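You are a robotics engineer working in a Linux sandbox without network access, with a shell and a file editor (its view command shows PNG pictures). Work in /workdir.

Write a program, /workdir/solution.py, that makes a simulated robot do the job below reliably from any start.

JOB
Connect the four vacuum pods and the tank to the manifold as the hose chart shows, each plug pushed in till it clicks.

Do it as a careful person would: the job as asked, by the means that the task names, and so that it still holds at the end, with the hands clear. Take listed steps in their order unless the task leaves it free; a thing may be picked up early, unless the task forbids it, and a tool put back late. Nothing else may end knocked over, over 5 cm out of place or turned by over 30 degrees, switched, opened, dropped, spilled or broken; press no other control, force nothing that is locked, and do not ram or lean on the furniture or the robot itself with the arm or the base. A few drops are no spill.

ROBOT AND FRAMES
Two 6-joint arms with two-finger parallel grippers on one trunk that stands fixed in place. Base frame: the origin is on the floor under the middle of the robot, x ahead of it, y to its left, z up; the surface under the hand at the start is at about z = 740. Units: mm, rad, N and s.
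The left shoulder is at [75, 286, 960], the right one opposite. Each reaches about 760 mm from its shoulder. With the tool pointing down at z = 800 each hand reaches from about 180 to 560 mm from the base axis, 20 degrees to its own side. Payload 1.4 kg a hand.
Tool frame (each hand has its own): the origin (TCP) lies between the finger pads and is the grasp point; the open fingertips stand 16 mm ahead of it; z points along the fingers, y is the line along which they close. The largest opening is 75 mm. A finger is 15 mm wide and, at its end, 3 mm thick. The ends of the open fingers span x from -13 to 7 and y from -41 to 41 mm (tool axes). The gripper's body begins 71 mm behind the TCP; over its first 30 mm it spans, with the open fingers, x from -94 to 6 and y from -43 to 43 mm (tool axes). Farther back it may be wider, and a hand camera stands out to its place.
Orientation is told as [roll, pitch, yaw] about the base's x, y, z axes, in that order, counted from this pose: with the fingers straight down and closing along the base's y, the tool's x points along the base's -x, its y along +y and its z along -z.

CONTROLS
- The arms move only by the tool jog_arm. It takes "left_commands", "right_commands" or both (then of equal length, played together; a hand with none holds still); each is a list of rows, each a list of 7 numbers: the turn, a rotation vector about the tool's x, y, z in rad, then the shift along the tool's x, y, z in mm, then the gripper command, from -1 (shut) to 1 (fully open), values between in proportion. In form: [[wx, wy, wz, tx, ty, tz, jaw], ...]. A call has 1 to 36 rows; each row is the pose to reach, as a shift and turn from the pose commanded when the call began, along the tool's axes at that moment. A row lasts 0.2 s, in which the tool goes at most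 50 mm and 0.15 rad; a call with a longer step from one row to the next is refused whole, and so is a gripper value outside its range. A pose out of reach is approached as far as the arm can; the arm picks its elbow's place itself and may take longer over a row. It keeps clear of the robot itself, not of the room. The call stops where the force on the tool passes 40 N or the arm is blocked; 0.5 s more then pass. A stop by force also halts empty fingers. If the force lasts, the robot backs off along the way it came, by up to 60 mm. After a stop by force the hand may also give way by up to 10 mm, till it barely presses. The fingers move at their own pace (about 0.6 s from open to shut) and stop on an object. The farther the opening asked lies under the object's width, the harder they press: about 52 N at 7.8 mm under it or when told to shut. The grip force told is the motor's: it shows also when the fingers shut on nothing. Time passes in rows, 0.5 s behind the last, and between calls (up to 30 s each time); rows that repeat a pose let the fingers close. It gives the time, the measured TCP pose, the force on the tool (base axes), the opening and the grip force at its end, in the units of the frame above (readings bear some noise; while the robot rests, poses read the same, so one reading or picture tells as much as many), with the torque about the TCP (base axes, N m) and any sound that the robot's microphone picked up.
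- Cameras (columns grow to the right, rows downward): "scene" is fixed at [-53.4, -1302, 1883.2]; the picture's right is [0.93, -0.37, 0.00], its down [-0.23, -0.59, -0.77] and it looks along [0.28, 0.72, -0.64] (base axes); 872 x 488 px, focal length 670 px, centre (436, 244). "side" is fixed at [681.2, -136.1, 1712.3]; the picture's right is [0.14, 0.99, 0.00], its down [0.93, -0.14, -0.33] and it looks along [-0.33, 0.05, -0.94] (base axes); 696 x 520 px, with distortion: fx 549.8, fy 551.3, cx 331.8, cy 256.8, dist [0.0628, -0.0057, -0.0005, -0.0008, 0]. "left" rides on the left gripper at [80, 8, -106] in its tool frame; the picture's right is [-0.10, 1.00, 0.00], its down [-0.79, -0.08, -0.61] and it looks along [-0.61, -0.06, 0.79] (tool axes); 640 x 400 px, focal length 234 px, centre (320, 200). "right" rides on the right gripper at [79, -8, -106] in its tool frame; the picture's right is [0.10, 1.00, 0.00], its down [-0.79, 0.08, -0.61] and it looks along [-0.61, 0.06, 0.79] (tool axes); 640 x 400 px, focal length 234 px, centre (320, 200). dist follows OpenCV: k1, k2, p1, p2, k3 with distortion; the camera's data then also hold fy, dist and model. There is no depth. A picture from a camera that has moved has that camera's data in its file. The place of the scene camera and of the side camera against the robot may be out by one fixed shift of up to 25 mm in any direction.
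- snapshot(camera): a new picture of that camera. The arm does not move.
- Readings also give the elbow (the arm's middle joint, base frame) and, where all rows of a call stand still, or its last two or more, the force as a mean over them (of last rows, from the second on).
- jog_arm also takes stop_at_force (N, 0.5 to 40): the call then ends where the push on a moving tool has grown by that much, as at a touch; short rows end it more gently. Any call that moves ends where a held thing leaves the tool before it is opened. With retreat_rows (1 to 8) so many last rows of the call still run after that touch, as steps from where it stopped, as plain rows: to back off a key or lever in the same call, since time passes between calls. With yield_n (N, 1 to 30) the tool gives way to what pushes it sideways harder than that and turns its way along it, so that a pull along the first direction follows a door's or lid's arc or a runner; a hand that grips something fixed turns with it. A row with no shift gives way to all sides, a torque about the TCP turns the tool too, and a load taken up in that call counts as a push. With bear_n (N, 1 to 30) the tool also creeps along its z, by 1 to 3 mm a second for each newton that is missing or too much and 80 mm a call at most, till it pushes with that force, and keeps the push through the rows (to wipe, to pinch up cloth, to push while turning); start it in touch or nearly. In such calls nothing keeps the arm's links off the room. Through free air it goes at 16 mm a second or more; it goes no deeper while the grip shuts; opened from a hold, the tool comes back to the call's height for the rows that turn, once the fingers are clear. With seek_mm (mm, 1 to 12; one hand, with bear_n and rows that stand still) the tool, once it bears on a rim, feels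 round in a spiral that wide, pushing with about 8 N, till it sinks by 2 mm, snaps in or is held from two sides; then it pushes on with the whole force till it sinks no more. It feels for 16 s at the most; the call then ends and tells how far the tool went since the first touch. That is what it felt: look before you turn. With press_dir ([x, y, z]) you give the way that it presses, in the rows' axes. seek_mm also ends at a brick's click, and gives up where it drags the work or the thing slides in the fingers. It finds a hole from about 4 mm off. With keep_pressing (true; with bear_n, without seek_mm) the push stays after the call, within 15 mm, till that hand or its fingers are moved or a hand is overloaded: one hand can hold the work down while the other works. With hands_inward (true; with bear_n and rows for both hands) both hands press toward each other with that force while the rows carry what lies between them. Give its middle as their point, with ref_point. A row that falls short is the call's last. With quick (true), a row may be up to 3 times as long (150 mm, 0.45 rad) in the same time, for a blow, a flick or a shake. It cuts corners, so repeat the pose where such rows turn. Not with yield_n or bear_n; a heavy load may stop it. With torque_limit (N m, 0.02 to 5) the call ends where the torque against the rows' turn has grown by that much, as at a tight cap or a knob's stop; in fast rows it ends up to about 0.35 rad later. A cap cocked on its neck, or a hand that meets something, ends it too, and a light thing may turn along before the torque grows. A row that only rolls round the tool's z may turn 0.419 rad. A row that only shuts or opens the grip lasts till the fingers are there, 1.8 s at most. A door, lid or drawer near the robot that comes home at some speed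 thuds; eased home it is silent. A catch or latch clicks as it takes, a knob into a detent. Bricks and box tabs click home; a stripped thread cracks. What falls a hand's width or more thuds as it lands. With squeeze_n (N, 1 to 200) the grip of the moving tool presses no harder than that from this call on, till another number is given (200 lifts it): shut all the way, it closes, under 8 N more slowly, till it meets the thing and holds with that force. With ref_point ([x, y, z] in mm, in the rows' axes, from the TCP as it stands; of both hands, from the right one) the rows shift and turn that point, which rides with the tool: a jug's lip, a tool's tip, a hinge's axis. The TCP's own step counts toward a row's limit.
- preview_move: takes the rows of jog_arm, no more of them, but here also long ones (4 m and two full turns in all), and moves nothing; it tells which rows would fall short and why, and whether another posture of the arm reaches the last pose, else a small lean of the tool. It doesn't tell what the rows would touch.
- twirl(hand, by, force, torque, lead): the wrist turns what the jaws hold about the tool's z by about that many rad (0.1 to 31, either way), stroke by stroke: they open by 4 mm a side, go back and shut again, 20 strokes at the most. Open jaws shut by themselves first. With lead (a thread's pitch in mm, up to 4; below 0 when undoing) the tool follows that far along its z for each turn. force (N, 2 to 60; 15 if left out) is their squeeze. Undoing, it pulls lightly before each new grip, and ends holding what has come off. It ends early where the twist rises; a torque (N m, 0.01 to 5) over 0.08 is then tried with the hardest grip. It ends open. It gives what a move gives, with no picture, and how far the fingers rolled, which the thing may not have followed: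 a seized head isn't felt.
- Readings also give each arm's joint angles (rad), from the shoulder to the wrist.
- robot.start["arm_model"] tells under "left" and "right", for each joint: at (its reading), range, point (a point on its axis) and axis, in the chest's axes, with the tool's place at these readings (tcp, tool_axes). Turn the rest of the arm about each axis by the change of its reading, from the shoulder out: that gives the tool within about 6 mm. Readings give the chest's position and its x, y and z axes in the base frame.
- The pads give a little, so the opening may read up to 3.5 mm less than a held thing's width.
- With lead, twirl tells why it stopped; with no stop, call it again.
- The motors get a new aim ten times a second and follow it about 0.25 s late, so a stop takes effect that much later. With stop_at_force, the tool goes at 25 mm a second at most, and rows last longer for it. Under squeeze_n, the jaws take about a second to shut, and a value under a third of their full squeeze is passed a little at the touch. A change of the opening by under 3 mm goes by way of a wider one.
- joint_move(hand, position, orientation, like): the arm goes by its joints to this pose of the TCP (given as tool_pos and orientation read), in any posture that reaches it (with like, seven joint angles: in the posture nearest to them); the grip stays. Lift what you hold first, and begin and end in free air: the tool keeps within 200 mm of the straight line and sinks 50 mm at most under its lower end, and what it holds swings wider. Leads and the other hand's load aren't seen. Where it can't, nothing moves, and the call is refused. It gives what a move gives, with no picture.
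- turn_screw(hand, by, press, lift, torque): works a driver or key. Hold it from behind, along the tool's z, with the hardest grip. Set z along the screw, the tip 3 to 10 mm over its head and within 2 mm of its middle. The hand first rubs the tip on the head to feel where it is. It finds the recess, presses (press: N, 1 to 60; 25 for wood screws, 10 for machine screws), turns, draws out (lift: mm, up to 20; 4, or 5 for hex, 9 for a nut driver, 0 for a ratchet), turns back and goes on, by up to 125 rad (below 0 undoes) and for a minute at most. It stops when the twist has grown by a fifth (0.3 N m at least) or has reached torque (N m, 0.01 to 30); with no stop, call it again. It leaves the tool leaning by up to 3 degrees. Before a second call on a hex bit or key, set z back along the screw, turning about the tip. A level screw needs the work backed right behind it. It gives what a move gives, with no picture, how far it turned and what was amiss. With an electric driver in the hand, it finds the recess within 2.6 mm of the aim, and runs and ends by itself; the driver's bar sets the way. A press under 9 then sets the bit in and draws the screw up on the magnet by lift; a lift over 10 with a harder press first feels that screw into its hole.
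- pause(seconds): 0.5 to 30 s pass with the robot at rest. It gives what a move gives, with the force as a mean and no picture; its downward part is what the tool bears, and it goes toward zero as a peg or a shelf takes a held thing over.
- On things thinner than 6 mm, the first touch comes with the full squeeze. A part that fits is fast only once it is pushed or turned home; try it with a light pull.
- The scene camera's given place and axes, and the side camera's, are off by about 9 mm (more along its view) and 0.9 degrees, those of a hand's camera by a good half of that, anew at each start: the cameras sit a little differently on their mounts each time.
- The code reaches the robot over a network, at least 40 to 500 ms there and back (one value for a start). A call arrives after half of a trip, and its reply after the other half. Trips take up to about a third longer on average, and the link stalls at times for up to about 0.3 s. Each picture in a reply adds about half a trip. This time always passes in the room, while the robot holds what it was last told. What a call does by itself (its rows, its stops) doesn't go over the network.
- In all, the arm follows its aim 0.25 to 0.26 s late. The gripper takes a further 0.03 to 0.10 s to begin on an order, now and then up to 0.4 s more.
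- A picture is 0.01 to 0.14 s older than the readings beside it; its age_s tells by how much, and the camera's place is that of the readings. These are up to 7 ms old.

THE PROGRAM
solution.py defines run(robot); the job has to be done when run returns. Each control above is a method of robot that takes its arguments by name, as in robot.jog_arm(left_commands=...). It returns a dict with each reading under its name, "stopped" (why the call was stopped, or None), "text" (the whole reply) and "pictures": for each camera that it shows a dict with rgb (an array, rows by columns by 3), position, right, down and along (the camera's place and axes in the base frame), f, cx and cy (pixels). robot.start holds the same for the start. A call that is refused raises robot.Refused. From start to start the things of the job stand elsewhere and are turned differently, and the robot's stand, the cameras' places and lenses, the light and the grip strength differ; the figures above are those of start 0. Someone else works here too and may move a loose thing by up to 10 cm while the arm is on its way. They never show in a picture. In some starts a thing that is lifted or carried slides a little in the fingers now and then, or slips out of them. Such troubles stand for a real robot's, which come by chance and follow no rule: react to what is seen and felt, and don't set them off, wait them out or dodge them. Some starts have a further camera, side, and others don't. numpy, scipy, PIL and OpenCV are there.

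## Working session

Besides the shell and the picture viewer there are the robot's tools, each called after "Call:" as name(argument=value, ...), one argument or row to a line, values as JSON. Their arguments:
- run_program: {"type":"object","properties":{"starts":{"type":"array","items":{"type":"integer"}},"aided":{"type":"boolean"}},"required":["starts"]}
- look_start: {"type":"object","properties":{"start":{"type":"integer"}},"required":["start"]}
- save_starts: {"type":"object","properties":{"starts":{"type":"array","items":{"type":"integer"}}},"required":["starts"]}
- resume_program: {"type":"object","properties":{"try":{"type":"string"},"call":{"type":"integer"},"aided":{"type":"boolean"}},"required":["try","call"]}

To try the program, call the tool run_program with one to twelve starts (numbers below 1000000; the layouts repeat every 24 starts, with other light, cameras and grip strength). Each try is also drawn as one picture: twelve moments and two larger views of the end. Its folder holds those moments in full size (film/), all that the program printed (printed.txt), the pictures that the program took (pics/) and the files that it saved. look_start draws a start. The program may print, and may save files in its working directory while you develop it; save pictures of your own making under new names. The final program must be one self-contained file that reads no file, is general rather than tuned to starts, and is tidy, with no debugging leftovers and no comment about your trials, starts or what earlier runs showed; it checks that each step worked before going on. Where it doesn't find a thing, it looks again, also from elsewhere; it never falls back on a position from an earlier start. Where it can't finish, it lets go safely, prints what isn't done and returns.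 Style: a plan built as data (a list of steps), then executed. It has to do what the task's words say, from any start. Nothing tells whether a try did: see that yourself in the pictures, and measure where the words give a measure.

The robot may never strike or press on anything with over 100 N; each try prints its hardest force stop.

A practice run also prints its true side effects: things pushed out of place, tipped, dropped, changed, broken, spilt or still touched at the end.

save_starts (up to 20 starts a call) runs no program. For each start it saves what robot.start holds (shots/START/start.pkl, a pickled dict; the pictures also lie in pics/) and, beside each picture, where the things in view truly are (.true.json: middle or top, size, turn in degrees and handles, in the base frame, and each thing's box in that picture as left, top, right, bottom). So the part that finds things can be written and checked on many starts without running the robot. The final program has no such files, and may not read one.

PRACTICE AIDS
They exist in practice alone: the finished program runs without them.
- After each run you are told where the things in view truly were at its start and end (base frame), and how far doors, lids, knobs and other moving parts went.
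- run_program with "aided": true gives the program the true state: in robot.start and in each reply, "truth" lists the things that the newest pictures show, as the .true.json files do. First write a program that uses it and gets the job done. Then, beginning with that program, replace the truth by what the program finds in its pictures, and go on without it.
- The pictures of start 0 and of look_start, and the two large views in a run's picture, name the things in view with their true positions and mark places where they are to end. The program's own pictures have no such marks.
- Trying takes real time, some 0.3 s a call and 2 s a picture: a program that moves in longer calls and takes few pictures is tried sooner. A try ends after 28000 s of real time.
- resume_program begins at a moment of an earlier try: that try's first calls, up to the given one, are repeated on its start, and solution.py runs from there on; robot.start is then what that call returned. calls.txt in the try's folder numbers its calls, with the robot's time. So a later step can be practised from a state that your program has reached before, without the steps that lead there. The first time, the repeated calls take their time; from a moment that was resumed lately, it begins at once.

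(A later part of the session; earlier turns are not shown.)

```bash
cd /workdir && wc -l src/*.py && cat src/a_head.py src/b_arm.py
```

```text
   40 src/a_head.py
  126 src/b_arm.py
  176 src/c_view.py
  186 src/d_map.py
  260 src/e_plug.py
   29 src/f_chart.py
   86 src/g_body.py
   78 src/h_grasp.py
  161 src/i_bench.py
  324 src/j_job.py
 1466 total
"""Connects the vacuum pods and the tank to the manifold as the hose chart shows.

Units are mm, rad and N, in the robot's base frame unless a name says otherwise.
"""
from collections import Counter, namedtuple
from itertools import permutations, product

import cv2
import numpy as np
from scipy.spatial.transform import Rotation

SIDES = {"right": -1, "left": 1}
UP = np.array([0.0, 0.0, 1.0])
TABLE = 740.0


def unit(v):
    return v / np.linalg.norm(v, axis=-1, keepdims=True)


def turn(vector):
    return cv2.Rodrigues(np.asarray(vector, float))[0]


def turn_of(matrix):
    return cv2.Rodrigues(np.ascontiguousarray(matrix))[0].ravel()


def euler(roll, pitch, yaw):
    return turn([0, 0, yaw]) @ turn([0, pitch, 0]) @ turn([roll, 0, 0])


def wrap(angle):
    return (angle + np.pi) % (2 * np.pi) - np.pi


def heading(yaw):
    return np.array([np.cos(yaw), np.sin(yaw), 0.0])


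# ---------------------------------------------------------------- arms

JOINTS = [0, 1, 3, 4, 5, 6]
FINGERS_DOWN = np.diag([-1.0, 1.0, -1.0])
PLAY = np.array([0.8, 4, 2, 10, 8, 8]) * 1e-3  # dead band of each joint's friction
BACKLASH = np.array([2.7, 1.3, 0.25, 0.45, 1.5, 0]) * 1e-3  # by which each link trails its motor
STILL = np.array([0.3, 0.4, 0.4, 1, 1, 3]) * 1e-3  # turns too small to be worth crossing it
GIVE = np.array([4, 4, 4, 85, 85, 85]) * 1e-3  # rad per N m that each joint yields
SAG = 0.07  # no free joint rests farther than this from its aim
WIDE_OPEN = 75.0


def tool_axes(yaw, tilt, roll=0.0):
    """Axes of a tool whose fingers lean by `tilt` from straight down toward `yaw`."""
    return euler(roll, -tilt, yaw) @ FINGERS_DOWN


def tool_angles(axes):
    roll, pitch, yaw = Rotation.from_matrix(axes @ FINGERS_DOWN).as_euler("xyz")
    return np.array([yaw, -pitch, roll])


class Chain:
    """Forward and inverse kinematics of one arm."""

    def __init__(self, start, side):
        model = start["arm_model"][side]
        chest, origin = np.array(start["chest axes"]).T, np.array(start["chest position"])
        self.at = np.array(model["at"])[JOINTS]
        self.low, self.high = np.array(model["range"])[JOINTS].T
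        self.points = np.array(model["point"])[JOINTS] @ chest.T + origin
        self.axes = unit(np.array(model["axis"])[JOINTS] @ chest.T)
        self.tcp = chest @ model["tcp"] + origin
        self.tool = Rotation.from_matrix(chest @ np.array(model["tool_axes"]).T).as_matrix()

    def solve(self, q):
        """The tool's place, axes and Jacobian at joint angles q."""
        rot, shift, axes, points = np.eye(3), np.zeros(3), [], []
        for axis, point, angle in zip(self.axes, self.points, q - self.at):
            axes.append(rot @ axis)
            points.append(rot @ point + shift)
            rot = rot @ turn(axis * angle)
            shift = points[-1] - rot @ point
        place, axes = rot @ self.tcp + shift, np.array(axes)
        return place, rot @ self.tool, np.vstack([np.cross(axes, place - points).T, axes.T])

    def pose(self, q):
        return self.solve(q)[:2]

    def angles(self, place, axes, q, margin=0.0):
        """Joint angles near q for a pose, and by how much they miss it."""
        scale = np.repeat([1.0, 200.0], 3)
        for _ in range(30):
            here, here_axes, jacobian = self.solve(q)
            error = scale * np.r_[place - here, turn_of(axes @ here_axes.T)]
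            if np.abs(error).max() < 0.01:
                break
            jacobian = jacobian * scale[:, None]
            step = np.linalg.solve(jacobian.T @ jacobian + 25 * np.eye(6), jacobian.T @ error)
            q = np.clip(q + step * min(1, 0.4 / np.abs(step).max()), self.low + margin, self.high - margin)
        return q, np.linalg.norm(error)

    def reaches(self, pose):
        """Whether the pose lies well inside the arm's range, elbow up."""
        axes = tool_axes(*pose[3:])
        wrist = pose[:3] - 200 * axes[:, 2] - self.points[0]
        swing = np.arctan2(wrist[1], wrist[0])
        if abs(swing) > 1.75 or abs(swing - pose[3]) > 2.5:
            return False
        guess = np.array([swing, 0.5, 1.8, 0.6, 1.57, np.clip(swing - pose[3], -2, 2)])
        return self.angles(pose[:3], axes, guess, margin=np.array([0.1, 0.1, 0.2, 0.06, 0.2, 0.1]))[1] < 1


class Arm:
    """One arm: what it reads, what it was last told, and where its camera is said to sit."""

    def __init__(self, start, side):
        self.side, self.chain = side, Chain(start, side)
        self.motors, self.lag = np.array(start[f"{side}_joint angles"])[JOINTS], np.zeros(6)
        self.q = self.gap = None
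        self.read(start)
        self.aim, self.slack, self.opening = self.q, np.zeros(6), WIDE_OPEN
        picture, (place, axes) = start["pictures"][side], self.chain.pose(self.q)
        camera = Rotation.from_matrix(np.array([picture["right"], picture["down"], picture["along"]]).T)
        self.camera_place, self.camera_axes = (picture["position"] - place) @ axes, axes.T @ camera.as_matrix()
        self.white = bench_white(picture["rgb"])

    def read(self, reply):
        axes = euler(*reply[f"{self.side}_orientation"]) @ FINGERS_DOWN
        rough = np.array(reply[f"{self.side}_joint angles"])[JOINTS]
        motors = self.chain.angles(np.array(reply[f"{self.side}_tool_pos"]), axes, rough, margin=-0.2)[0]
        self.motors, self.lag = motors, np.clip(self.lag + motors - self.motors, -BACKLASH, BACKLASH)
        self.q = motors - self.lag
        self.gap = reply[f"{self.side}_finger_gap"]

    def lead(self, postures):
        """The aims that bring the links through these postures in spite of sag, friction and backlash."""
        aims, q, aim, slack, lag = [], self.q, self.aim, self.slack, self.lag
        for posture in postures:
            sense = np.sign(posture - q) * (np.abs(posture - q) > STILL)
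            way, take_up = (posture - q) * np.abs(sense), (BACKLASH * sense - lag) * np.abs(sense)
            step = way + take_up + 0.8 * (PLAY * sense - slack) * np.abs(sense)
            q, aim, slack, lag = q + way, aim + step, np.clip(slack + step, -PLAY, PLAY), lag + take_up
            self.motors = np.where(np.abs(q - postures[-1]) > 0.012, q, self.motors)
            aims.append(aim)
        return aims

    def in_steps(self, aims):
        """The aims, with others put between where one row would be too long."""
        steps = []
        for last, aim in zip([self.aim] + aims, aims):
            (a, a_axes), (b, b_axes) = self.chain.pose(last), self.chain.pose(aim)
            count = int(max(np.linalg.norm(b - a) / 48, np.linalg.norm(turn_of(b_axes @ a_axes.T)) / 0.142)) + 1
            steps += [last + (aim - last) * (k + 1) / count for k in range(count)]
        return steps

    def rows(self, aims):
        """The rows of one jog_arm call for these aims, which count as told from now on."""
        origin, origin_axes = self.chain.pose(self.aim)
        rows = []
        for aim in aims:
            place, axes = self.chain.pose(aim)
            row = np.r_[turn_of(origin_axes.T @ axes), (place - origin) @ origin_axes, 2 * self.opening / WIDE_OPEN - 1]
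            rows.append(row.tolist())
            self.aim, self.slack = aim, np.clip(self.slack + aim - self.aim, -PLAY, PLAY)
        return rows
```

```bash
cd /workdir && cat src/j_job.py
```

```text
# ---------------------------------------------------------------- the job

# Places to look from, as x, y outward, z and tilt in degrees; both hands go there mirrored.
SURVEY = [(310, 380, 920, 0), (320, 380, 900, 35), (320, 170, 900, 35), (300, 270, 930, 20), (340, 200, 880, 30)]
VANTAGES = [(300, 200, 1000, 0), (370, 370, 960, 0), (270, 360, 980, -10), (390, 150, 950, 0)]
PARKED = (270, 400, 1020, 0)
CARRYING = TABLE + 85
NUDGES = (1.3, 3, -0.5)  # up or down, at each try to put a plug in
# Strokes of a push: force inward and sideways, twist about the pin and rise of the nose in degrees.
PUSHES = [[(6, 0, 0, 0), (12, 0, 0, 0), *wiggle, (8, 0, 0, 0), (0, 0, 0, 0)] for wiggle in (
    [(17, 0, twist, 0) for twist in (4, 7, 0, -7, -7, 0, 7, 7, 0)],
    [(18, *stroke) for stroke in ((0, 3, 1), (3, 5, 2), (3, 0, 3), (0, -5, 4), (-3, -5, 5), (-3, 0, 6), (0, 5, 6), (0, 0, 3))])]
MOST_MOVES = 32


class Unfinished(Exception):
    """The job can't be taken any further."""


def mirrored(arm, x, y, z, tilt):
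    return pose_at([x, y * SIDES[arm.side], z], tilt=np.radians(tilt))


def holds_plug(arm):
    return 11.5 < arm.gap < 16.5


class Job:
    def __init__(self, robot):
        self.body = Body(robot)
        self.map, self.arms = self.body.map, self.body.arms
        self.start = robot.start
        self.grasps = {}
        self.tries = Counter()  # moves made for each step
        self.failures = []  # things as they lay when they could not be taken

    def spread(self, *where):
        """Takes both hands, wide open, to mirrored places."""
        for arm in self.arms:
            arm.opening = WIDE_OPEN
        self.body.travel({arm: [mirrored(arm, *where)] for arm in self.arms})
        for arm in self.arms:
            if np.abs(arm.aim - arm.q).max() > 0.045: log("resync", arm.side, 1000 * (arm.aim - arm.q))  #D
            if np.abs(arm.aim - arm.q).max() > SAG:
                arm.aim = arm.q

    # ------------------------------------------------------------ making the plan

    def survey(self):
        """Finds each camera's place against its fingers and the row of ports."""
        views = {arm: [View(self.start["pictures"][arm.side], arm)] for arm in self.arms}
        unsure, waiting, sightings = set(self.arms), [], Counter()
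        for count, where in enumerate(SURVEY, 1):
            self.spread(*where)
            for arm in self.arms:
                views[arm].append(self.body.snapshot(arm))
                waiting.insert(0, views[arm][-1])
            if count < 3:
                continue
            unsure = {arm for arm in unsure if not self.map.see_fingertips(views[arm])}
            while waiting and not unsure:
                view = waiting.pop(0)
                sightings[view.arm] += len(self.map.see(view, self.map.open_ports))
                keep_view(view, self.body)  #D
            log("survey", self.map.state[36:], list(sightings.values()))  #D
            if all(sightings[arm] >= 8 for arm in self.arms):
                return
        raise Unfinished("the ports were not found")

    def read_chart(self):
        """The colour of hose for each port."""
        readings = Counter()
        x, y, _ = self.map.port("C")
        for back, aside, z, tilt in ((110, 150, 1010, 57), (60, 130, 990, 62), (130, 220, 1030, 55), (40, 170, 1000, 60)):
            places = {arm: [max(x - back, 350), SIDES[arm.side] * max(aside + SIDES[arm.side] * y, 110), z] for arm in self.arms}
            self.body.travel({arm: [pose_at(place, tilt=np.radians(tilt))] for arm, place in places.items()})
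            for arm in self.arms:
                readings += read_chart(self.body.look(arm))
            log("chart", [(''.join(c[0] if c != 'black' else 'k' for c in r), n) for r, n in readings.most_common(3)])  #D
            for reading, count in readings.most_common(1):
                if count >= 5 and count >= 0.7 * sum(readings.values()):
                    return dict(zip(PORTS, reading))
        raise Unfinished("the hose chart could not be read")

    def inspect(self, colours):
        """Looks over the bench from one vantage after another, telling each time all that was seen so far."""
        bench = Bench(self.map, self.grasps, self.arms, self.failures)
        for where in VANTAGES:
            self.spread(*where)
            for arm in self.arms:
                bench.add(self.body.look(arm), colours)
            log("seen", "; ".join(f"{c} " + " ".join("(%.0f %.0f %.0f %.2f)" % (*p.place[:2], np.degrees(p.yaw), p.fit) for p in (bench.end(c, 1), bench.end(c, -1)) if p) for c in colours), unseated(self.map))  #D
            yield bench

    def make_plan(self):
        """The ten connections. The hose nearest to the row comes first, before others are laid over it."""
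        self.survey()
        self.grasps = {port: plugging_grasps(self.arms, self.map, port) for port in PORTS}
        colours = self.read_chart()
        for bench in self.inspect(COLOURS):
            if all(bench.end(colour, side) for colour in COLOURS for side in (-1, 1)):
                break
        steps = [Step(colours[port], port, other) for port, other in permutations(PORTS, 2) if colours[port] == colours[other]]
        return sorted(steps, key=lambda step: (bench.distance(step.colour), step.colour, step.port in MANIFOLD))

    # ------------------------------------------------------------ choosing what comes next

    def choose(self, steps):
        """The move that promises best; the plan's order is left only where its next step keeps failing or can't be made."""
        colours = list(dict.fromkeys(step.colour for step in steps))
        delays = {step: 2 * self.tries[step] + (0 if step.other_port in self.map.filled else 6) + 9 * colours.index(step.colour) for step in steps}
        steps = sorted(steps, key=delays.get)
        for count, bench in enumerate(self.inspect(colours), 1):
            plug = bench.ends(steps[0])[0]
            if count < (1 if plug and plug.fit > 0.68 else 2 if plug else 3):
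                continue
            best, limit = None, np.inf
            for step in steps:
                move = delays[step] < limit and bench.best_move(step, min(limit - delays[step], 45))
                if move:
                    log("option", step.port, move.cost, delays[step], type(move.thing).__name__, move.by)  #D
                    best, limit = move, move.cost + delays[step]
            if best:
                return best, bench
        raise Unfinished("no plug that is left could be found and reached")

    # ------------------------------------------------------------ taking and carrying

    def hover(self, arm, pose):
        """Brings the hand down to a pose from above, while the other one gets out of the way."""
        route = [shifted(pose, 40 * UP), pose]
        routes = {other: route if other is arm else [mirrored(other, *PARKED)] for other in self.arms}
        return self.body.travel(routes) or self.body.go(arm, pose, holds=2)

    def pick(self, thing, grasps):
        """Shuts the hand on a plug or a piece of hose; gives the grasp and the thing as last seen."""
        body, arm = self.body, grasps[0].arm
        arm.opening = 50
        if not self.hover(arm, shifted(find_grasp(self.map, grasps, thing).pose(thing), HOVER)):
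            return None, None
        high, expected, is_plug = body.look(arm), thing.place, not isinstance(thing, Piece)
        if is_plug:
            thing = max(loose_plugs(self.map, high, thing.colour, expected), default=None, key=lambda plug: plug.fit)
        else:
            thing = find_hose(high, thing)
        grasp = thing and find_grasp(self.map, grasps, thing, margin=0)
        log("high", show(thing), grasp and grasp[1:])  #D
        if not grasp:
            return None, None
        arm.opening = grasp.opening
        if not body.go(arm, shifted(grasp.pose(thing), 60 * UP), shifted(grasp.pose(thing), 28 * UP), holds=2):
            return None, None
        low = body.look(arm)
        thing = fit_lying(high, low, thing) if is_plug else find_hose(low, thing)
        log("low", show(thing), thing and clutter([low], thing), thing and true(thing))  #D
        if not thing or thing.fit < 0.4 or not is_plug and clutter([low], thing) > 0.12:
            return None, None
        pose = grasp.pose(thing)
        if not (body.go(arm, shifted(pose, 9 * UP)) and body.go(arm, pose)):
            return None, None
        log("down", body.miss(arm, pose))  #D
        body.grip(arm, 0)
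        log("gap", arm.gap)  #D
        return (grasp, thing) if (holds_plug(arm) if is_plug else 2 < arm.gap < 6.6) else (None, None)

    def carry(self, arm, *goal):
        """Lifts what the hand holds, and takes it to the goal clear of the robot and the fixtures."""
        lifted = self.body.pose(arm)
        lifted[2] = max(CARRYING, lifted[2] + 20)
        clear = shifted(lifted, -max(self.map.depth(lifted[:3]) + 85, 0) * self.map.inward)
        clear[0] = max(clear[0], 320)
        return self.body.go(arm, lifted, clear, *goal, pace=30, holds=2)

    def let_go(self, arm):
        """Opens the hand and lifts it away."""
        if arm.opening < 28:
            self.body.grip(arm, 28)
        pose = self.body.pose(arm)
        back = 20 * self.map.inward * (self.map.depth(pose[:3]) > -80)
        self.body.go(arm, shifted(pose, 30 * UP), shifted(pose, max(CARRYING + 55 - pose[2], 40) * UP - back), holds=0)

    def put_down(self, grasp, spot):
        pose = grasp._replace(skew=0, roll=0).pose(spot)
        self.carry(grasp.arm, shifted(pose, 45 * UP), shifted(pose, 3 * UP))

    def shift(self, arm, by, lift):
        """Moves what the hand holds across the bench; takes it back if the hose catches."""
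        start = self.body.pose(arm)
        goal = start + np.r_[by, 0, 0] + np.r_[2 * UP, 0, 0, 0]
        if not self.body.go(arm, shifted(start, lift * UP), shifted(goal, lift * UP), pace=30):
            goal = self.body.pose(arm)
            goal[2] = start[2] + 4
        self.body.go(arm, goal)

    # ------------------------------------------------------------ plugging in

    def in_hand(self, arm, plug):
        """The plug's pose in the tool's frame, now that the fingers have turned and centred it."""
        pose = self.body.pose(arm)
        axes = tool_axes(*pose[3:])
        along = unit((plug.axes[:, 0] @ axes) * [1, 0, 1])
        return plug._replace(place=((plug.place - pose[:3]) @ axes) * [1, 0, 1], axes=np.c_[along, [0, 1, 0], np.cross(along, [0, 1, 0])])

    def secure(self, arm, plug):
        """Looks how the plug sits in the fingers, and takes it anew if that is too far back or forward."""
        body = self.body
        views = [body.look(arm)]
        held = fit_held(views, self.in_hand(arm, plug))
        off = held.place @ held.axes[:, 0] - AHEAD
        log("grip", show(self.in_hand(arm, plug)), "->", show(held), off)  #D
        if abs(off) > 4.5:
            pose = body.pose(arm)
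            body.grip(arm, 24)
            body.go(arm, shifted(pose, off * heading(pose[3])))
            body.grip(arm, 0)
            views = [body.look(arm)]
            held = fit_held(views, held._replace(place=held.at([-off, 0, 0])))
            log("regrip", show(held), held.place @ held.axes[:, 0] - AHEAD)  #D
        return held, views

    def facing(self, held, port, gap, aside=0.0, above=0.0):
        """The pose that brings the pin's tip so far before the port, the nose a little raised."""
        tilt = np.arctan2(held.axes[2, 0], -held.axes[0, 0]) + 0.015
        tilt = np.clip(tilt, lean_for(port) + (0.035 if port == "TANK" else -0.1), lean_for(port) + 0.12)
        tip = self.map.port(port) + euler(0, 0, self.map.yaw) @ [-gap, aside, above]
        return pose_at(tip - tool_axes(self.map.yaw, tilt) @ held.tip, self.map.yaw, tilt)

    def push(self, arm, held, strokes):
        """Presses the plug in from where its pin touches, and lets up again; True if it clicked.

        The joints are soft, so a straight push is had by aiming each beyond its place by what it yields.
        """
        body, row = self.body, euler(0, 0, self.map.yaw)
        _, axes, jacobian = arm.chain.solve(arm.q + self.map.offsets(arm.side))
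        aims = []
        for force, sideways, twist, rise in strokes:
            rock = row @ np.radians([twist, -rise, 0])
            aims.append(arm.aim + np.linalg.solve(jacobian, np.r_[3 * self.map.inward - np.cross(rock, axes @ held.tip), rock])
                        + GIVE * (row @ [force, sideways, 0] @ jacobian[:3]) / 1000)
        before = len(body.heard)
        body.play({arm: aims})
        return body.heard.rfind("snap", before) > body.heard.rfind("pop", before)

    def insert(self, arm, plug, port):
        """Carries the held plug to the port, lines it up and pushes it in; True once it has clicked."""
        body = self.body
        held, views = self.secure(arm, plug)
        beside = 36 * np.sign(body.pose(arm)[1] - self.map.port(port)[1])
        for nudge in NUDGES:
            if not (self.carry(arm, self.facing(held, port, 56, beside, 35)) and holds_plug(arm)):
                return False
            views.append(body.look(arm, self.map.open_ports))
            log("aside", views[-1].ports, self.map.port(port), show(held))  #D
            sighting = self.facing(held, port, 42, views[-1].eye[1] / 2, -7 if port == "TANK" else -2)
            if not (body.go(arm, shifted(sighting, -10 * self.map.inward)) and body.go(arm, sighting, holds=2) and holds_plug(arm)):
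                return False
            views.append(body.look(arm, self.map.open_ports))
            held = fit_held(views[-3:], held)
            log("slit", port in views[-1].ports, len(views[-1].ports), self.map.port(port), show(held), body.miss(arm, self.facing(held, port, 0)), true(body.pose(arm)))  #D
            if held.fit < 0.07:
                return False
            # Along the camera's line of sight, the pin meets the hole even if its distance is misjudged.
            sight = tool_axes(*self.facing(held, port, 0)[3:]) @ (held.tip - views[-1].eye)
            for gap in (22, 13, 6, -3):
                pose = self.facing(held, port, gap, 0, nudge - gap * sight[2] / (sight @ self.map.inward))
                body.go(arm, pose)
                log("near", gap, body.miss(arm, pose), true(pose))  #D
            for strokes in PUSHES:
                clicked = self.push(arm, held, strokes)
                log("push", body.miss(arm, self.facing(held, port, 0)), 'snap' * clicked, true(body.pose(arm)))  #D
                if clicked:
                    return True
            body.go(arm, shifted(pose, -30 * self.map.inward))
        return False

    # ------------------------------------------------------------ working through the plan

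    def make(self, move, bench):
        step, arm = move.step, move.grasps[0].arm
        log("MOVE", step.colour, step.port, arm.side, type(move.thing).__name__, show(move.thing), "TO " + str(move.by) if move.by is not None else "", move.cost)  #D
        self.tries[step] += 1
        grasp, thing = self.pick(move.thing, move.grasps)
        if not grasp:
            self.failures.append(move.thing)
        elif move.by is not None:
            self.shift(arm, move.by, 45 if move.by[:3] @ thing.axes[:, 0] >= 0 else 14)
        elif self.insert(arm, thing, step.port):
            self.map.filled.add(step.port)
        elif holds_plug(arm):
            self.put_down(grasp, bench.resting_place(move, grasp._replace(skew=0, roll=0)))
        self.let_go(arm)
        log("RESULT", step.port, bool(grasp), step.port in self.map.filled)  #D

    def check_ports(self):
        """Looks along the row for holes that should have plugs in them."""
        for where in SURVEY[1:]:
            self.spread(*where)
            for arm in self.arms:
                self.map.filled -= set(self.body.look(arm, PORTS).ports)
        log("CHECK", self.map.open_ports)  #D

    def execute(self, plan):
        for _ in range(MOST_MOVES):
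            pending = [step for step in plan if step.port not in self.map.filled]
            if not pending:
                return
            if self.body.robot.t > 750: break  #D
            self.body.heard = ""
            self.make(*self.choose(pending))
            if "pop" in self.body.heard:
                self.check_ports()
        raise Unfinished("too many attempts failed")


def run(robot):
    robot = begin(robot)  #D
    job = Job(robot)
    try:
        job.execute(job.make_plan())
    except Unfinished as reason:
        print(f"Not done: {reason}; still open: {', '.join(job.map.open_ports)}")
    job.spread(*PARKED)
    [job.body.look(arm) for arm in job.arms]  #D
    log("END", job.map.open_ports, sum(job.tries.values()))  #D
```

```bash
cd /workdir && cat src/e_plug.py src/g_body.py
```

```text
# ---------------------------------------------------------------- plugs

PLUG = np.array([13.2, 7.05, 7.05])  # half sizes of a plug's body; its x points along the pin
PIN_TIP = 22.8
FERRULE = 5.4  # radius of the metal cone behind the body
ROUNDING = 2.0
LYING = TABLE + 7.4
HOSE_LEVEL = TABLE + 5
HOSE_LENGTH = 480.0
CREDIBLE = 0.57  # a bare hose is seldom more like a plug than this
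CORNERS = np.array([(x, y, z) for x in (-1, 1) for y in (-1, 1) for z in (-1, 1)]) * (PLUG - ROUNDING)
# Points by which a plug is known: on its flanks and ends, along body and ferrule, and where its hose may run.
RIM = np.array([(x, y, 0) for y in (-5, 5) for x in (-10, -5, 0, 5, 10)] + [(x, y, 0) for x in (11.2, -11.2) for y in (-4.5, 0, 4.5)])
RIM_NORMALS = np.repeat([(0, -1, 0), (0, 1, 0), (1, 0, 0), (-1, 0, 0)], [5, 5, 3, 3], axis=0)
SPINE = np.array([(x, 0, 3) for x in (-8, -4, 0, 4, 8, -16.5, -18.5)])
TRAIL = np.array([(x, y, -2) for y in np.linspace(-16, 16, 9) for x in (-28, -35, -42)])
KINKS = np.linspace(-1.6, 1.6, 13)
ROOTS = np.array([[[(-21 - way * np.cos(kink + curl * way), aside + way * np.sin(kink + curl * way), -1.5) for way in range(4, 25, 5)]
                   for curl in (-0.018, 0, 0.018) for aside in (-2.5, 0, 2.5)] for kink in KINKS])


class Plug(namedtuple("Plug", "colour place axes fit")):
    """A plug's pose, and the part of its outline that the pictures bear out."""

    @property
    def yaw(self):
        return np.arctan2(self.axes[1, 0], self.axes[0, 0])

    @property
    def tip(self):
        return self.at([PIN_TIP, 0, 0])

    def at(self, offsets):
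        return self.place + offsets @ self.axes.T


class Piece(Plug):
    """A short piece of a hose; its x points along the hose toward the end in question."""


def outline(eye, place, axes):
    """Points along a plug's outline as seen from the eye, and the outward normals there."""
    corners, sight = place + CORNERS @ axes.T, unit(place - eye)
    across = unit(np.cross(sight, [0.3, 0.5, 0.8]))
    local = (corners - eye) @ np.array([across, np.cross(sight, across), sight]).T
    hull = corners[cv2.convexHull((1000 * local[:, :2] / local[:, 2:]).astype(np.float32), returnPoints=False).ravel()]
    points, normals = [], []
    for a, b in zip(hull, np.roll(hull, -1, axis=0)):
        normal = np.cross(unit(a - eye), b - a)
        count = int(np.linalg.norm(normal) / 1.2) + 1
        normal = unit(normal + 1e-9) * np.sign(normal @ (a - place))
        points.append(a + np.outer((np.arange(count) + 0.5) / count, b - a) + ROUNDING * normal)
        normals.append(np.tile(normal, (count, 1)))
    points, normals = np.vstack(points), np.vstack(normals)
    rear = place - PLUG[0] * axes[:, 0]
    behind, aside, above = (eye - rear) @ axes
    if behind > 0:
        return points, normals
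    # Seen from behind, the ferrule hides a part of the outline, and its rim takes that part's place.
    ferrule = rear - np.outer([0, 4, 8, 12], axes[:, 0])
    free = np.linalg.norm(np.cross(points[:, None] - ferrule, sight), axis=2).min(1) > FERRULE + 0.5
    arc = np.arctan2(above, aside) + np.linspace(-1, 1, 10)
    radial = np.c_[0 * arc, np.cos(arc), np.sin(arc)] @ axes.T
    inward = unit(np.cross(np.cross(axes[:, 0], radial), sight))
    return np.vstack([points[free], rear + FERRULE * radial]), np.vstack([normals[free], -inward * np.sign(inward @ axes[:, 0])[:, None]])


def edge_offsets(view, colour, points, normals, span):
    """How far outward the colour's edge lies from each outline point, and whether it shows."""
    steps = np.linspace(-span, span, 25)
    share = view.at(view.share(colour), points[:, None] + normals[:, None] * steps[:, None])
    crossing = (share[:, :-1] >= 0.5) & (share[:, 1:] < 0.5)
    rows = np.arange(len(points))
    nearest = np.argmin(np.where(crossing, np.abs(steps[:-1] + steps[1:]), np.inf), axis=1)
    found = crossing[rows, nearest]
    inner, outer = share[rows, nearest], share[rows, nearest + 1]
    offsets = steps[nearest] + (steps[1] - steps[0]) * (inner - 0.5) / np.where(found, inner - outer, 1)
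    return np.where(found, offsets, 0), found, np.isfinite(share[:, 12])


def fit_plug(views, guess, spread, spans=(7, 6, 4, 3, 2.5, 2, 2, 2)):
    """Fits a plug's outline to the views, as placed for the last of them.

    `spread` tells how far the guess may be out: shift and turn in the guess's own axes.
    Further unknowns are the blur's widening of the outline and a shift of each earlier view.
    """
    weights = np.r_[spread, 0.3, [1.0] * 3 * (len(views) - 1)] ** -2.0
    unknown = np.zeros(len(weights))
    for span in spans:
        place, axes = guess.place + guess.axes @ unknown[:3], guess.axes @ turn(unknown[3:6])
        normal, gradient, agreed, shown = np.diag(weights), -weights * unknown, 0, 0
        for k, view in enumerate(reversed(views)):
            shift = slice(4 + 3 * k, 7 + 3 * k)
            centre = place + (unknown[shift] if k else 0)
            pixel = np.linalg.norm(centre - view.place) / view.focus
            points, normals = outline(view.place, centre, axes)
            offsets, found, visible = edge_offsets(view, guess.colour, points + normals * pixel * unknown[6], normals, span)
            slopes = np.zeros((len(points), len(unknown)))
            slopes[:, :3], slopes[:, 3:6] = normals @ guess.axes, np.cross(points - centre, normals) @ guess.axes
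            slopes[:, 6] = pixel
            if k:
                slopes[:, shift] = normals
            trust = found / (1 + (offsets / (span / 5)) ** 2) / (span / 3 * max(pixel, 0.7)) ** 2
            normal += slopes.T @ (slopes * trust[:, None])
            gradient += slopes.T @ (trust * offsets)
            agreed += np.sum(found & (np.abs(offsets) < max(0.8, 0.8 * pixel)))
            shown += max(visible.sum(), 20)
        unknown += np.linalg.solve(normal, gradient)
    return Plug(guess.colour, guess.place + guess.axes @ unknown[:3], guess.axes @ turn(unknown[3:6]), agreed / shown)


def fit_lying(high, low, plug):
    """Fits a plug to two views. Its hose or another one may hold it a little off the bench."""
    sight = (high.place - plug.place) / (high.place - plug.place)[2]
    fits = [fit_plug([high, low], plug._replace(place=plug.place + height * sight), [10, 10, 4, 0.2, 0.04, 0.2]) for height in (0, 6, 12)]
    return max(fits, key=lambda fit: fit.fit - 0.005 * abs(fit.place[2] - LYING))


def fit_rear(view, held):
    """Shifts a held plug, which shows from behind, so that its ferrule's rim fits the view."""
    arc = np.linspace(0, np.pi, 14)
    rim = np.c_[0 * arc, np.cos(arc), np.sin(arc)]
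    pale = np.minimum(view.rgb.min(2), 0.4) if held.colour == "black" else (1 - view.saturation) * np.minimum(3.3 * view.value, 0.4)
    spread = np.array([3.0, 0.5, 1.3])
    grid = np.stack(np.meshgrid(*[np.linspace(-1, 1, n) for n in (13, 5, 13)]), -1).reshape(-1, 3) * spread
    best = np.zeros(3)
    for reach, width in ((4.5, 0.9), (1.5, 0.7), (0.6, 0.6), (0.2, 0.6)):
        trials = best + reach * grid
        inner, outer = (view.in_hand(pale, held.at(trials[:, None] + radius * rim - [PLUG[0], 0, 0]))
                        for radius in (FERRULE - width, FERRULE + width))
        steps = np.nan_to_num((inner - outer) / (inner + outer + 0.3)).mean(1)
        score = steps / max(steps.max(), 0.03) - 0.04 * np.log1p((trials / spread) ** 2).sum(1)
        best = trials[score.argmax()]
    return held._replace(place=held.at(best), fit=steps[score.argmax()])


def fit_nose(views, held):
    """Pitches a held plug about its rear end, till its nose is at the first edge beyond its top face."""
    rear, eye = held.at([-PLUG[0], 0, 0]), views[-1].eye
    over = unit(np.cross(unit((held.place - eye) @ held.axes) * [1, 0, 1], [0, 1, 0]))
    nose = np.outer(np.linspace(-4, 4, 7), [0, 1, 0]) + (PLUG - ROUNDING) * [1, 0, 1] + ROUNDING * over + [PLUG[0], 0, 0]
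    over = held.axes @ over
    pitches = np.radians(np.arange(-25, 25, 0.25))
    turns = held.axes @ Rotation.from_rotvec(np.outer(-pitches, [0, 1, 0])).as_matrix()
    lines = rear + nose @ turns.transpose(0, 2, 1)
    top = (unit(lines[:, 3] - eye) - unit(held.at(PLUG * [-1, 0, 1]) - eye)) @ over > 0.0165
    pitches, turns, lines = pitches[top], turns[top], lines[top]
    before, beyond = (np.array([view.in_hand(view.rgb, lines + side * 0.7 * over) for view in views]) for side in (-1, 1))
    changes = np.median((beyond - before) / (np.linalg.norm(beyond + before, axis=-1, keepdims=True) + 0.5), axis=2)
    shading = np.clip(np.median(changes[:, :16], axis=1, keepdims=True), -0.025, 0.025)
    steps = np.sqrt(np.mean(np.sum((changes - shading) ** 2, axis=2), axis=0))
    earlier = np.r_[np.zeros(12), np.maximum.accumulate(steps)[:-12]]
    best = np.argmax(np.log(steps + 0.02) - 1.5 * np.log(np.maximum(earlier, 0.025)) - 0.4 * np.log1p((pitches / 0.06) ** 2))
    return Plug(held.colour, rear + PLUG[0] * turns[best, :, 0], turns[best], min(held.fit, steps[best]))


def fit_held(views, held):
    """The pose, in the tool's frame, of the plug between the fingers, from the views since it last slid."""
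    fits = [fit_rear(view, held) for view in views]
    sights = [unit(fit.at([-PLUG[0], 0, 0]) - views[-1].eye) for fit in fits]
    same = [k for k, sight in enumerate(sights) if np.linalg.norm(sight - sights[-1]) < 0.003]
    rear = fits[-1]._replace(place=np.mean([fits[k].place for k in same], axis=0))
    return fit_nose([views[k] for k in same], rear)._replace(fit=rear.fit)


def hose_shows(views, colour, points, yaws):
    """How well a hose through each point, running at its yaw, fits the views: 1 at best."""
    sides = np.stack([-np.sin(yaws), np.cos(yaws), 0 * yaws], -1)[..., None, :] * np.array([-8.5, -2, 0, 2, 8.5])[:, None]
    ridges = [view.at(view.ink(colour), points[..., None, :] + sides) @ [-0.5, 0.3, 0.4, 0.3, -0.5] for view in views]
    ridge = np.maximum(np.nan_to_num(np.fmax.reduce(ridges), nan=0.03), 0)
    return ridge / (ridge + 0.08)


def follow_hose(views, plug, length, step=8.0):
    """The likeliest course of a plug's hose as rows of x, y, z, yaw and how well it shows."""
    bends = np.array([-0.22, -0.08, 0, 0.08, 0.22])
    start = plug.place - (PLUG[0] + 7) * plug.axes[:, 0]
    paths, scores = np.r_[start[:2], HOSE_LEVEL, plug.yaw + np.pi, 0][None, None], np.zeros(1)
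    for _ in range(int(length / step)):
        yaws, scores = (paths[:, -1, 3:4] + bends).ravel(), (scores[:, None] - 3 * bends ** 2).ravel()
        paths = np.repeat(paths, len(bends), axis=0)
        ends = paths[:, -1, :3] + step * np.c_[np.cos(yaws), np.sin(yaws), 0 * yaws]
        shows = hose_shows(views, plug.colour, ends, yaws)
        order = np.argsort(-scores - shows)
        best = order[np.sort(np.unique(np.c_[ends[order] // 3, yaws[order] // 0.2], axis=0, return_index=True)[1])[:150]]
        paths, scores = np.concatenate([paths, np.c_[ends, yaws, shows][:, None]], axis=1)[best], (scores + shows)[best]
    return paths[0, 1:]


def find_hose(view, piece):
    """The piece of hose that lies nearest to where one was expected, or None."""
    aside, yaws = (grid.ravel() for grid in np.meshgrid(np.arange(-40.0, 41), piece.yaw + np.linspace(-0.5, 0.5, 11)))
    middles = np.r_[piece.place[:2], HOSE_LEVEL] + np.outer(aside, piece.axes[:, 1])
    points = middles[:, None] + np.c_[np.cos(yaws), np.sin(yaws), 0 * yaws][:, None] * np.linspace(-16, 16, 7)[:, None]
    shows = hose_shows([view], piece.colour, points, np.repeat(yaws[:, None], 7, axis=1)).mean(1)
    best = np.argmax(shows - 0.005 * np.abs(aside))
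    return Piece(piece.colour, np.r_[middles[best, :2], LYING], euler(0, 0, yaws[best]), shows[best]) if shows[best] > 0.4 else None


def likeness(view, colour, places, yaw):
    """How like the view a plug at each place, pointing at this yaw, would be: about 0.8 at best."""
    axes, sights = euler(0, 0, yaw), unit(places - view.place)[:, None]
    normals = RIM_NORMALS @ axes.T
    far = np.sum(normals * sights, axis=2, keepdims=True)  # far edges show at the top, near ones at the bottom
    rim, normals = RIM @ axes.T + 5 * np.sign(far) * UP, unit(normals - far * sights)
    offsets = [rim, rim + 5.5 * normals, *(np.tile(part @ axes.T, (len(places), 1, 1)) for part in (SPINE, TRAIL))]
    seen = np.nan_to_num(view.at(view.layers(colour), places[:, None] + np.hstack(offsets)), nan=-1.0).transpose(2, 0, 1)
    inside, outside, body, ferrule, trail = np.split(seen, np.cumsum([len(RIM), len(RIM), 5, 2]), axis=2)
    level = np.maximum(np.sort(body[0])[:, -2, None], 1.5 * FAINT[colour])

    def step(inner, outer):
        """By how much the colour falls off; where something else is in the way, that tells little."""
        fall = np.clip((inner[0] - np.maximum(outer[0], 0)) / level, -0.3, 0.85)
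        return fall + np.maximum(inner[1], np.abs(outer[1])) * (0.4 - fall) * np.where(fall > 0.4, 0.5, 1)

    right, left, nose, shoulders = (part.mean(1) for part in np.split(step(inside, outside), [5, 10, 13], axis=1))
    rays = np.split(trail, 9, axis=2)
    hose = np.max([step(rays[k], [np.maximum(rays[k - 2][0], rays[k + 2][0]), 0]).mean(1) for k in range(2, 7)], axis=0)
    rear = np.maximum(shoulders, step(body[..., :1], ferrule).max(1))
    parts = [np.minimum(right, left), (right + left) / 2, nose, rear, step(body, [0, 0]).mean(1), hose]
    return np.dot([0.12, 0.32, 0.28, 0.1, 0.08, 0.1], parts) - 0.04 * (colour == "black")  # shadows are black too


def rooted(view, plug):
    """How plainly a hose leaves from the plug's rear end, from 0 to 1."""
    ink, others = np.moveaxis(view.at(view.layers(plug.colour), plug.at(ROOTS)), -1, 0)
    shows = np.nan_to_num(np.maximum(np.minimum(ink / FAINT[plug.colour], 1), 0.3 * others), nan=0.3)
    return np.max(0.75 * shows.mean(2) + 0.25 * shows.min(2) - 0.15 * np.abs(KINKS)[:, None])


def spot_plugs(view, colour, wanted):
    """The likeliest plugs of a colour that lie on the bench, at places for which `wanted` holds."""
    grid = np.stack(np.meshgrid(np.arange(162.0, 600, 4), np.arange(-600.0, 600, 4), [LYING]), -1)[:, :, 0]
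    inked = cv2.blur(np.nan_to_num(view.at(view.ink(colour), grid)), (3, 3)) > 0.75 * FAINT[colour]
    places = grid[inked & (np.linalg.norm(grid - view.place, axis=2) < 480)]
    places = places[wanted(places)]
    if not len(places):
        return []
    yaws = np.arange(-9, 9) * np.pi / 9
    scores = np.array([likeness(view, colour, places, yaw) for yaw in yaws])
    plugs = []
    while scores.max() > 0.38 and len(plugs) < 3:
        yaw, place = (values[k] for values, k in zip((yaws, places), np.unravel_index(scores.argmax(), scores.shape)))
        scores[:, np.linalg.norm(places - place, axis=1) < 30] = 0
        near = place + list(product(range(-3, 4), range(-3, 4), [0]))
        ways = []
        for flip in (0, np.pi):
            fine = {trial: likeness(view, colour, near, trial) for trial in yaw + flip + np.linspace(-0.24, 0.24, 7)}
            best = max(fine, key=lambda trial: fine[trial].max())
            ways.append(Plug(colour, near[fine[best].argmax()], euler(0, 0, best), fine[best].max()))
        plugs.append(max(ways, key=lambda way: way.fit + rooted(view, way))._replace(fit=max(way.fit for way in ways)))
    return plugs


def clutter(views, plug):
    """The part of the fingers' room on and beside a plug that other hoses take up."""
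    room = np.array([[(x, y, 12 if abs(y) < 8 else 4) for y in range(-18, 19, 2)] for x in range(-14, 9, 2)])
    points = np.r_[plug.place[:2], TABLE] + room @ euler(0, 0, plug.yaw).T
    others = [np.fmin.reduce([view.at(view.share(colour), points) for view in views]) for colour in COLOURS if colour != plug.colour]
    return np.mean(np.nan_to_num(np.max(others, axis=0)) > 0.6)
# ---------------------------------------------------------------- moving and looking

# A pose is [x, y, z, yaw, tilt, roll] of the TCP, where it truly is according to the map.


def pose_at(place, yaw=0.0, tilt=0.0, roll=0.0):
    return np.r_[place, yaw, tilt, roll]


def shifted(pose, by):
    return pose + np.r_[by, 0, 0, 0]


class Body:
    """Both arms, steered by the map's corrections to their readings."""

    def __init__(self, robot):
        self.robot, self.map = robot, Map()
        self.arms = [Arm(robot.start, side) for side in SIDES]
        self.heard = ""

    def take(self, reply):
        self.heard += str(reply.get("heard") or "")
        for arm in self.arms:
            arm.read(reply)

    def pose(self, arm):
        place, axes = arm.chain.pose(arm.q + self.map.offsets(arm.side))
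        return pose_at(place, *tool_angles(axes))

    def play(self, aims, holds=0):
        """Sends each arm through its aims; False if the robot stopped on the way."""
        aims = {arm: arm.in_steps(own) for arm, own in aims.items()}
        count = max(map(len, aims.values())) + holds
        for first in range(0, count, 36):
            reply = self.robot.jog_arm(**{
                f"{arm.side}_commands": arm.rows([own[min(k, len(own) - 1)] for k in range(first, min(first + 36, count))])
                for arm, own in aims.items()})
            self.take(reply)
            if reply["stopped"] or "out of reach" in reply["text"]:
                log("STOPPED", reply["stopped"] or [(k, v) for k, v in reply.items() if "out of reach" in k], [self.pose(arm) for arm in aims])  #D
                for arm in aims:
                    if reply["stopped"] or f"{arm.side} hand out of reach" in reply["text"]:
                        arm.aim, arm.slack = arm.q, np.zeros(6)
                return False
        return True

    def course(self, arm, waypoints, pace):
        """Joint readings along straight lines through the poses, slowing down at the end."""
        offsets = self.map.offsets(arm.side)
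        poses = np.array([self.pose(arm), *waypoints])
        legs = np.diff(poses, axis=0)
        marks = np.r_[0, np.cumsum(np.maximum(np.linalg.norm(legs[:, :3], axis=1) / pace,
                                              np.linalg.norm(legs[:, 3:], axis=1) / 0.12) + 1e-6)]
        times = marks[-1] - np.r_[np.arange(0.4, marks[-1] - 0.2)[::-1], 0]
        postures = [arm.q + offsets]
        for time in times:
            pose = np.array([np.interp(time, marks, column) for column in poses.T])
            postures.append(arm.chain.angles(pose[:3], tool_axes(*pose[3:]), postures[-1])[0])
        return [q - offsets for q in postures[1:]]

    def travel(self, routes, pace=40.0, holds=2):
        """Takes each arm through its poses; True if all have got to the last one."""
        moved = self.play({arm: arm.lead(self.course(arm, route, pace)) for arm, route in routes.items()}, holds)
        if max(np.linalg.norm(self.miss(arm, route[-1])) for arm, route in routes.items()) > 12: log("MISS", [(arm.side, route[-1], self.miss(arm, route[-1])) for arm, route in routes.items()])  #D
        return moved and all(np.linalg.norm(self.miss(arm, route[-1])) < 25 for arm, route in routes.items())

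    def go(self, arm, *waypoints, pace=25.0, holds=1):
        return self.travel({arm: waypoints}, pace, holds)

    def miss(self, arm, pose):
        return (self.pose(arm) - pose)[:3]

    def grip(self, arm, opening):
        arm.opening = opening
        self.play({arm: [arm.aim]})
        return arm.gap

    def snapshot(self, arm):
        return View(self.robot.snapshot(camera=arm.side)["pictures"][arm.side], arm)

    def look(self, arm, ports=()):
        view = self.snapshot(arm)
        view.ports = self.map.see(view, list(ports))
        keep_view(view, self)  #D
        return view
```

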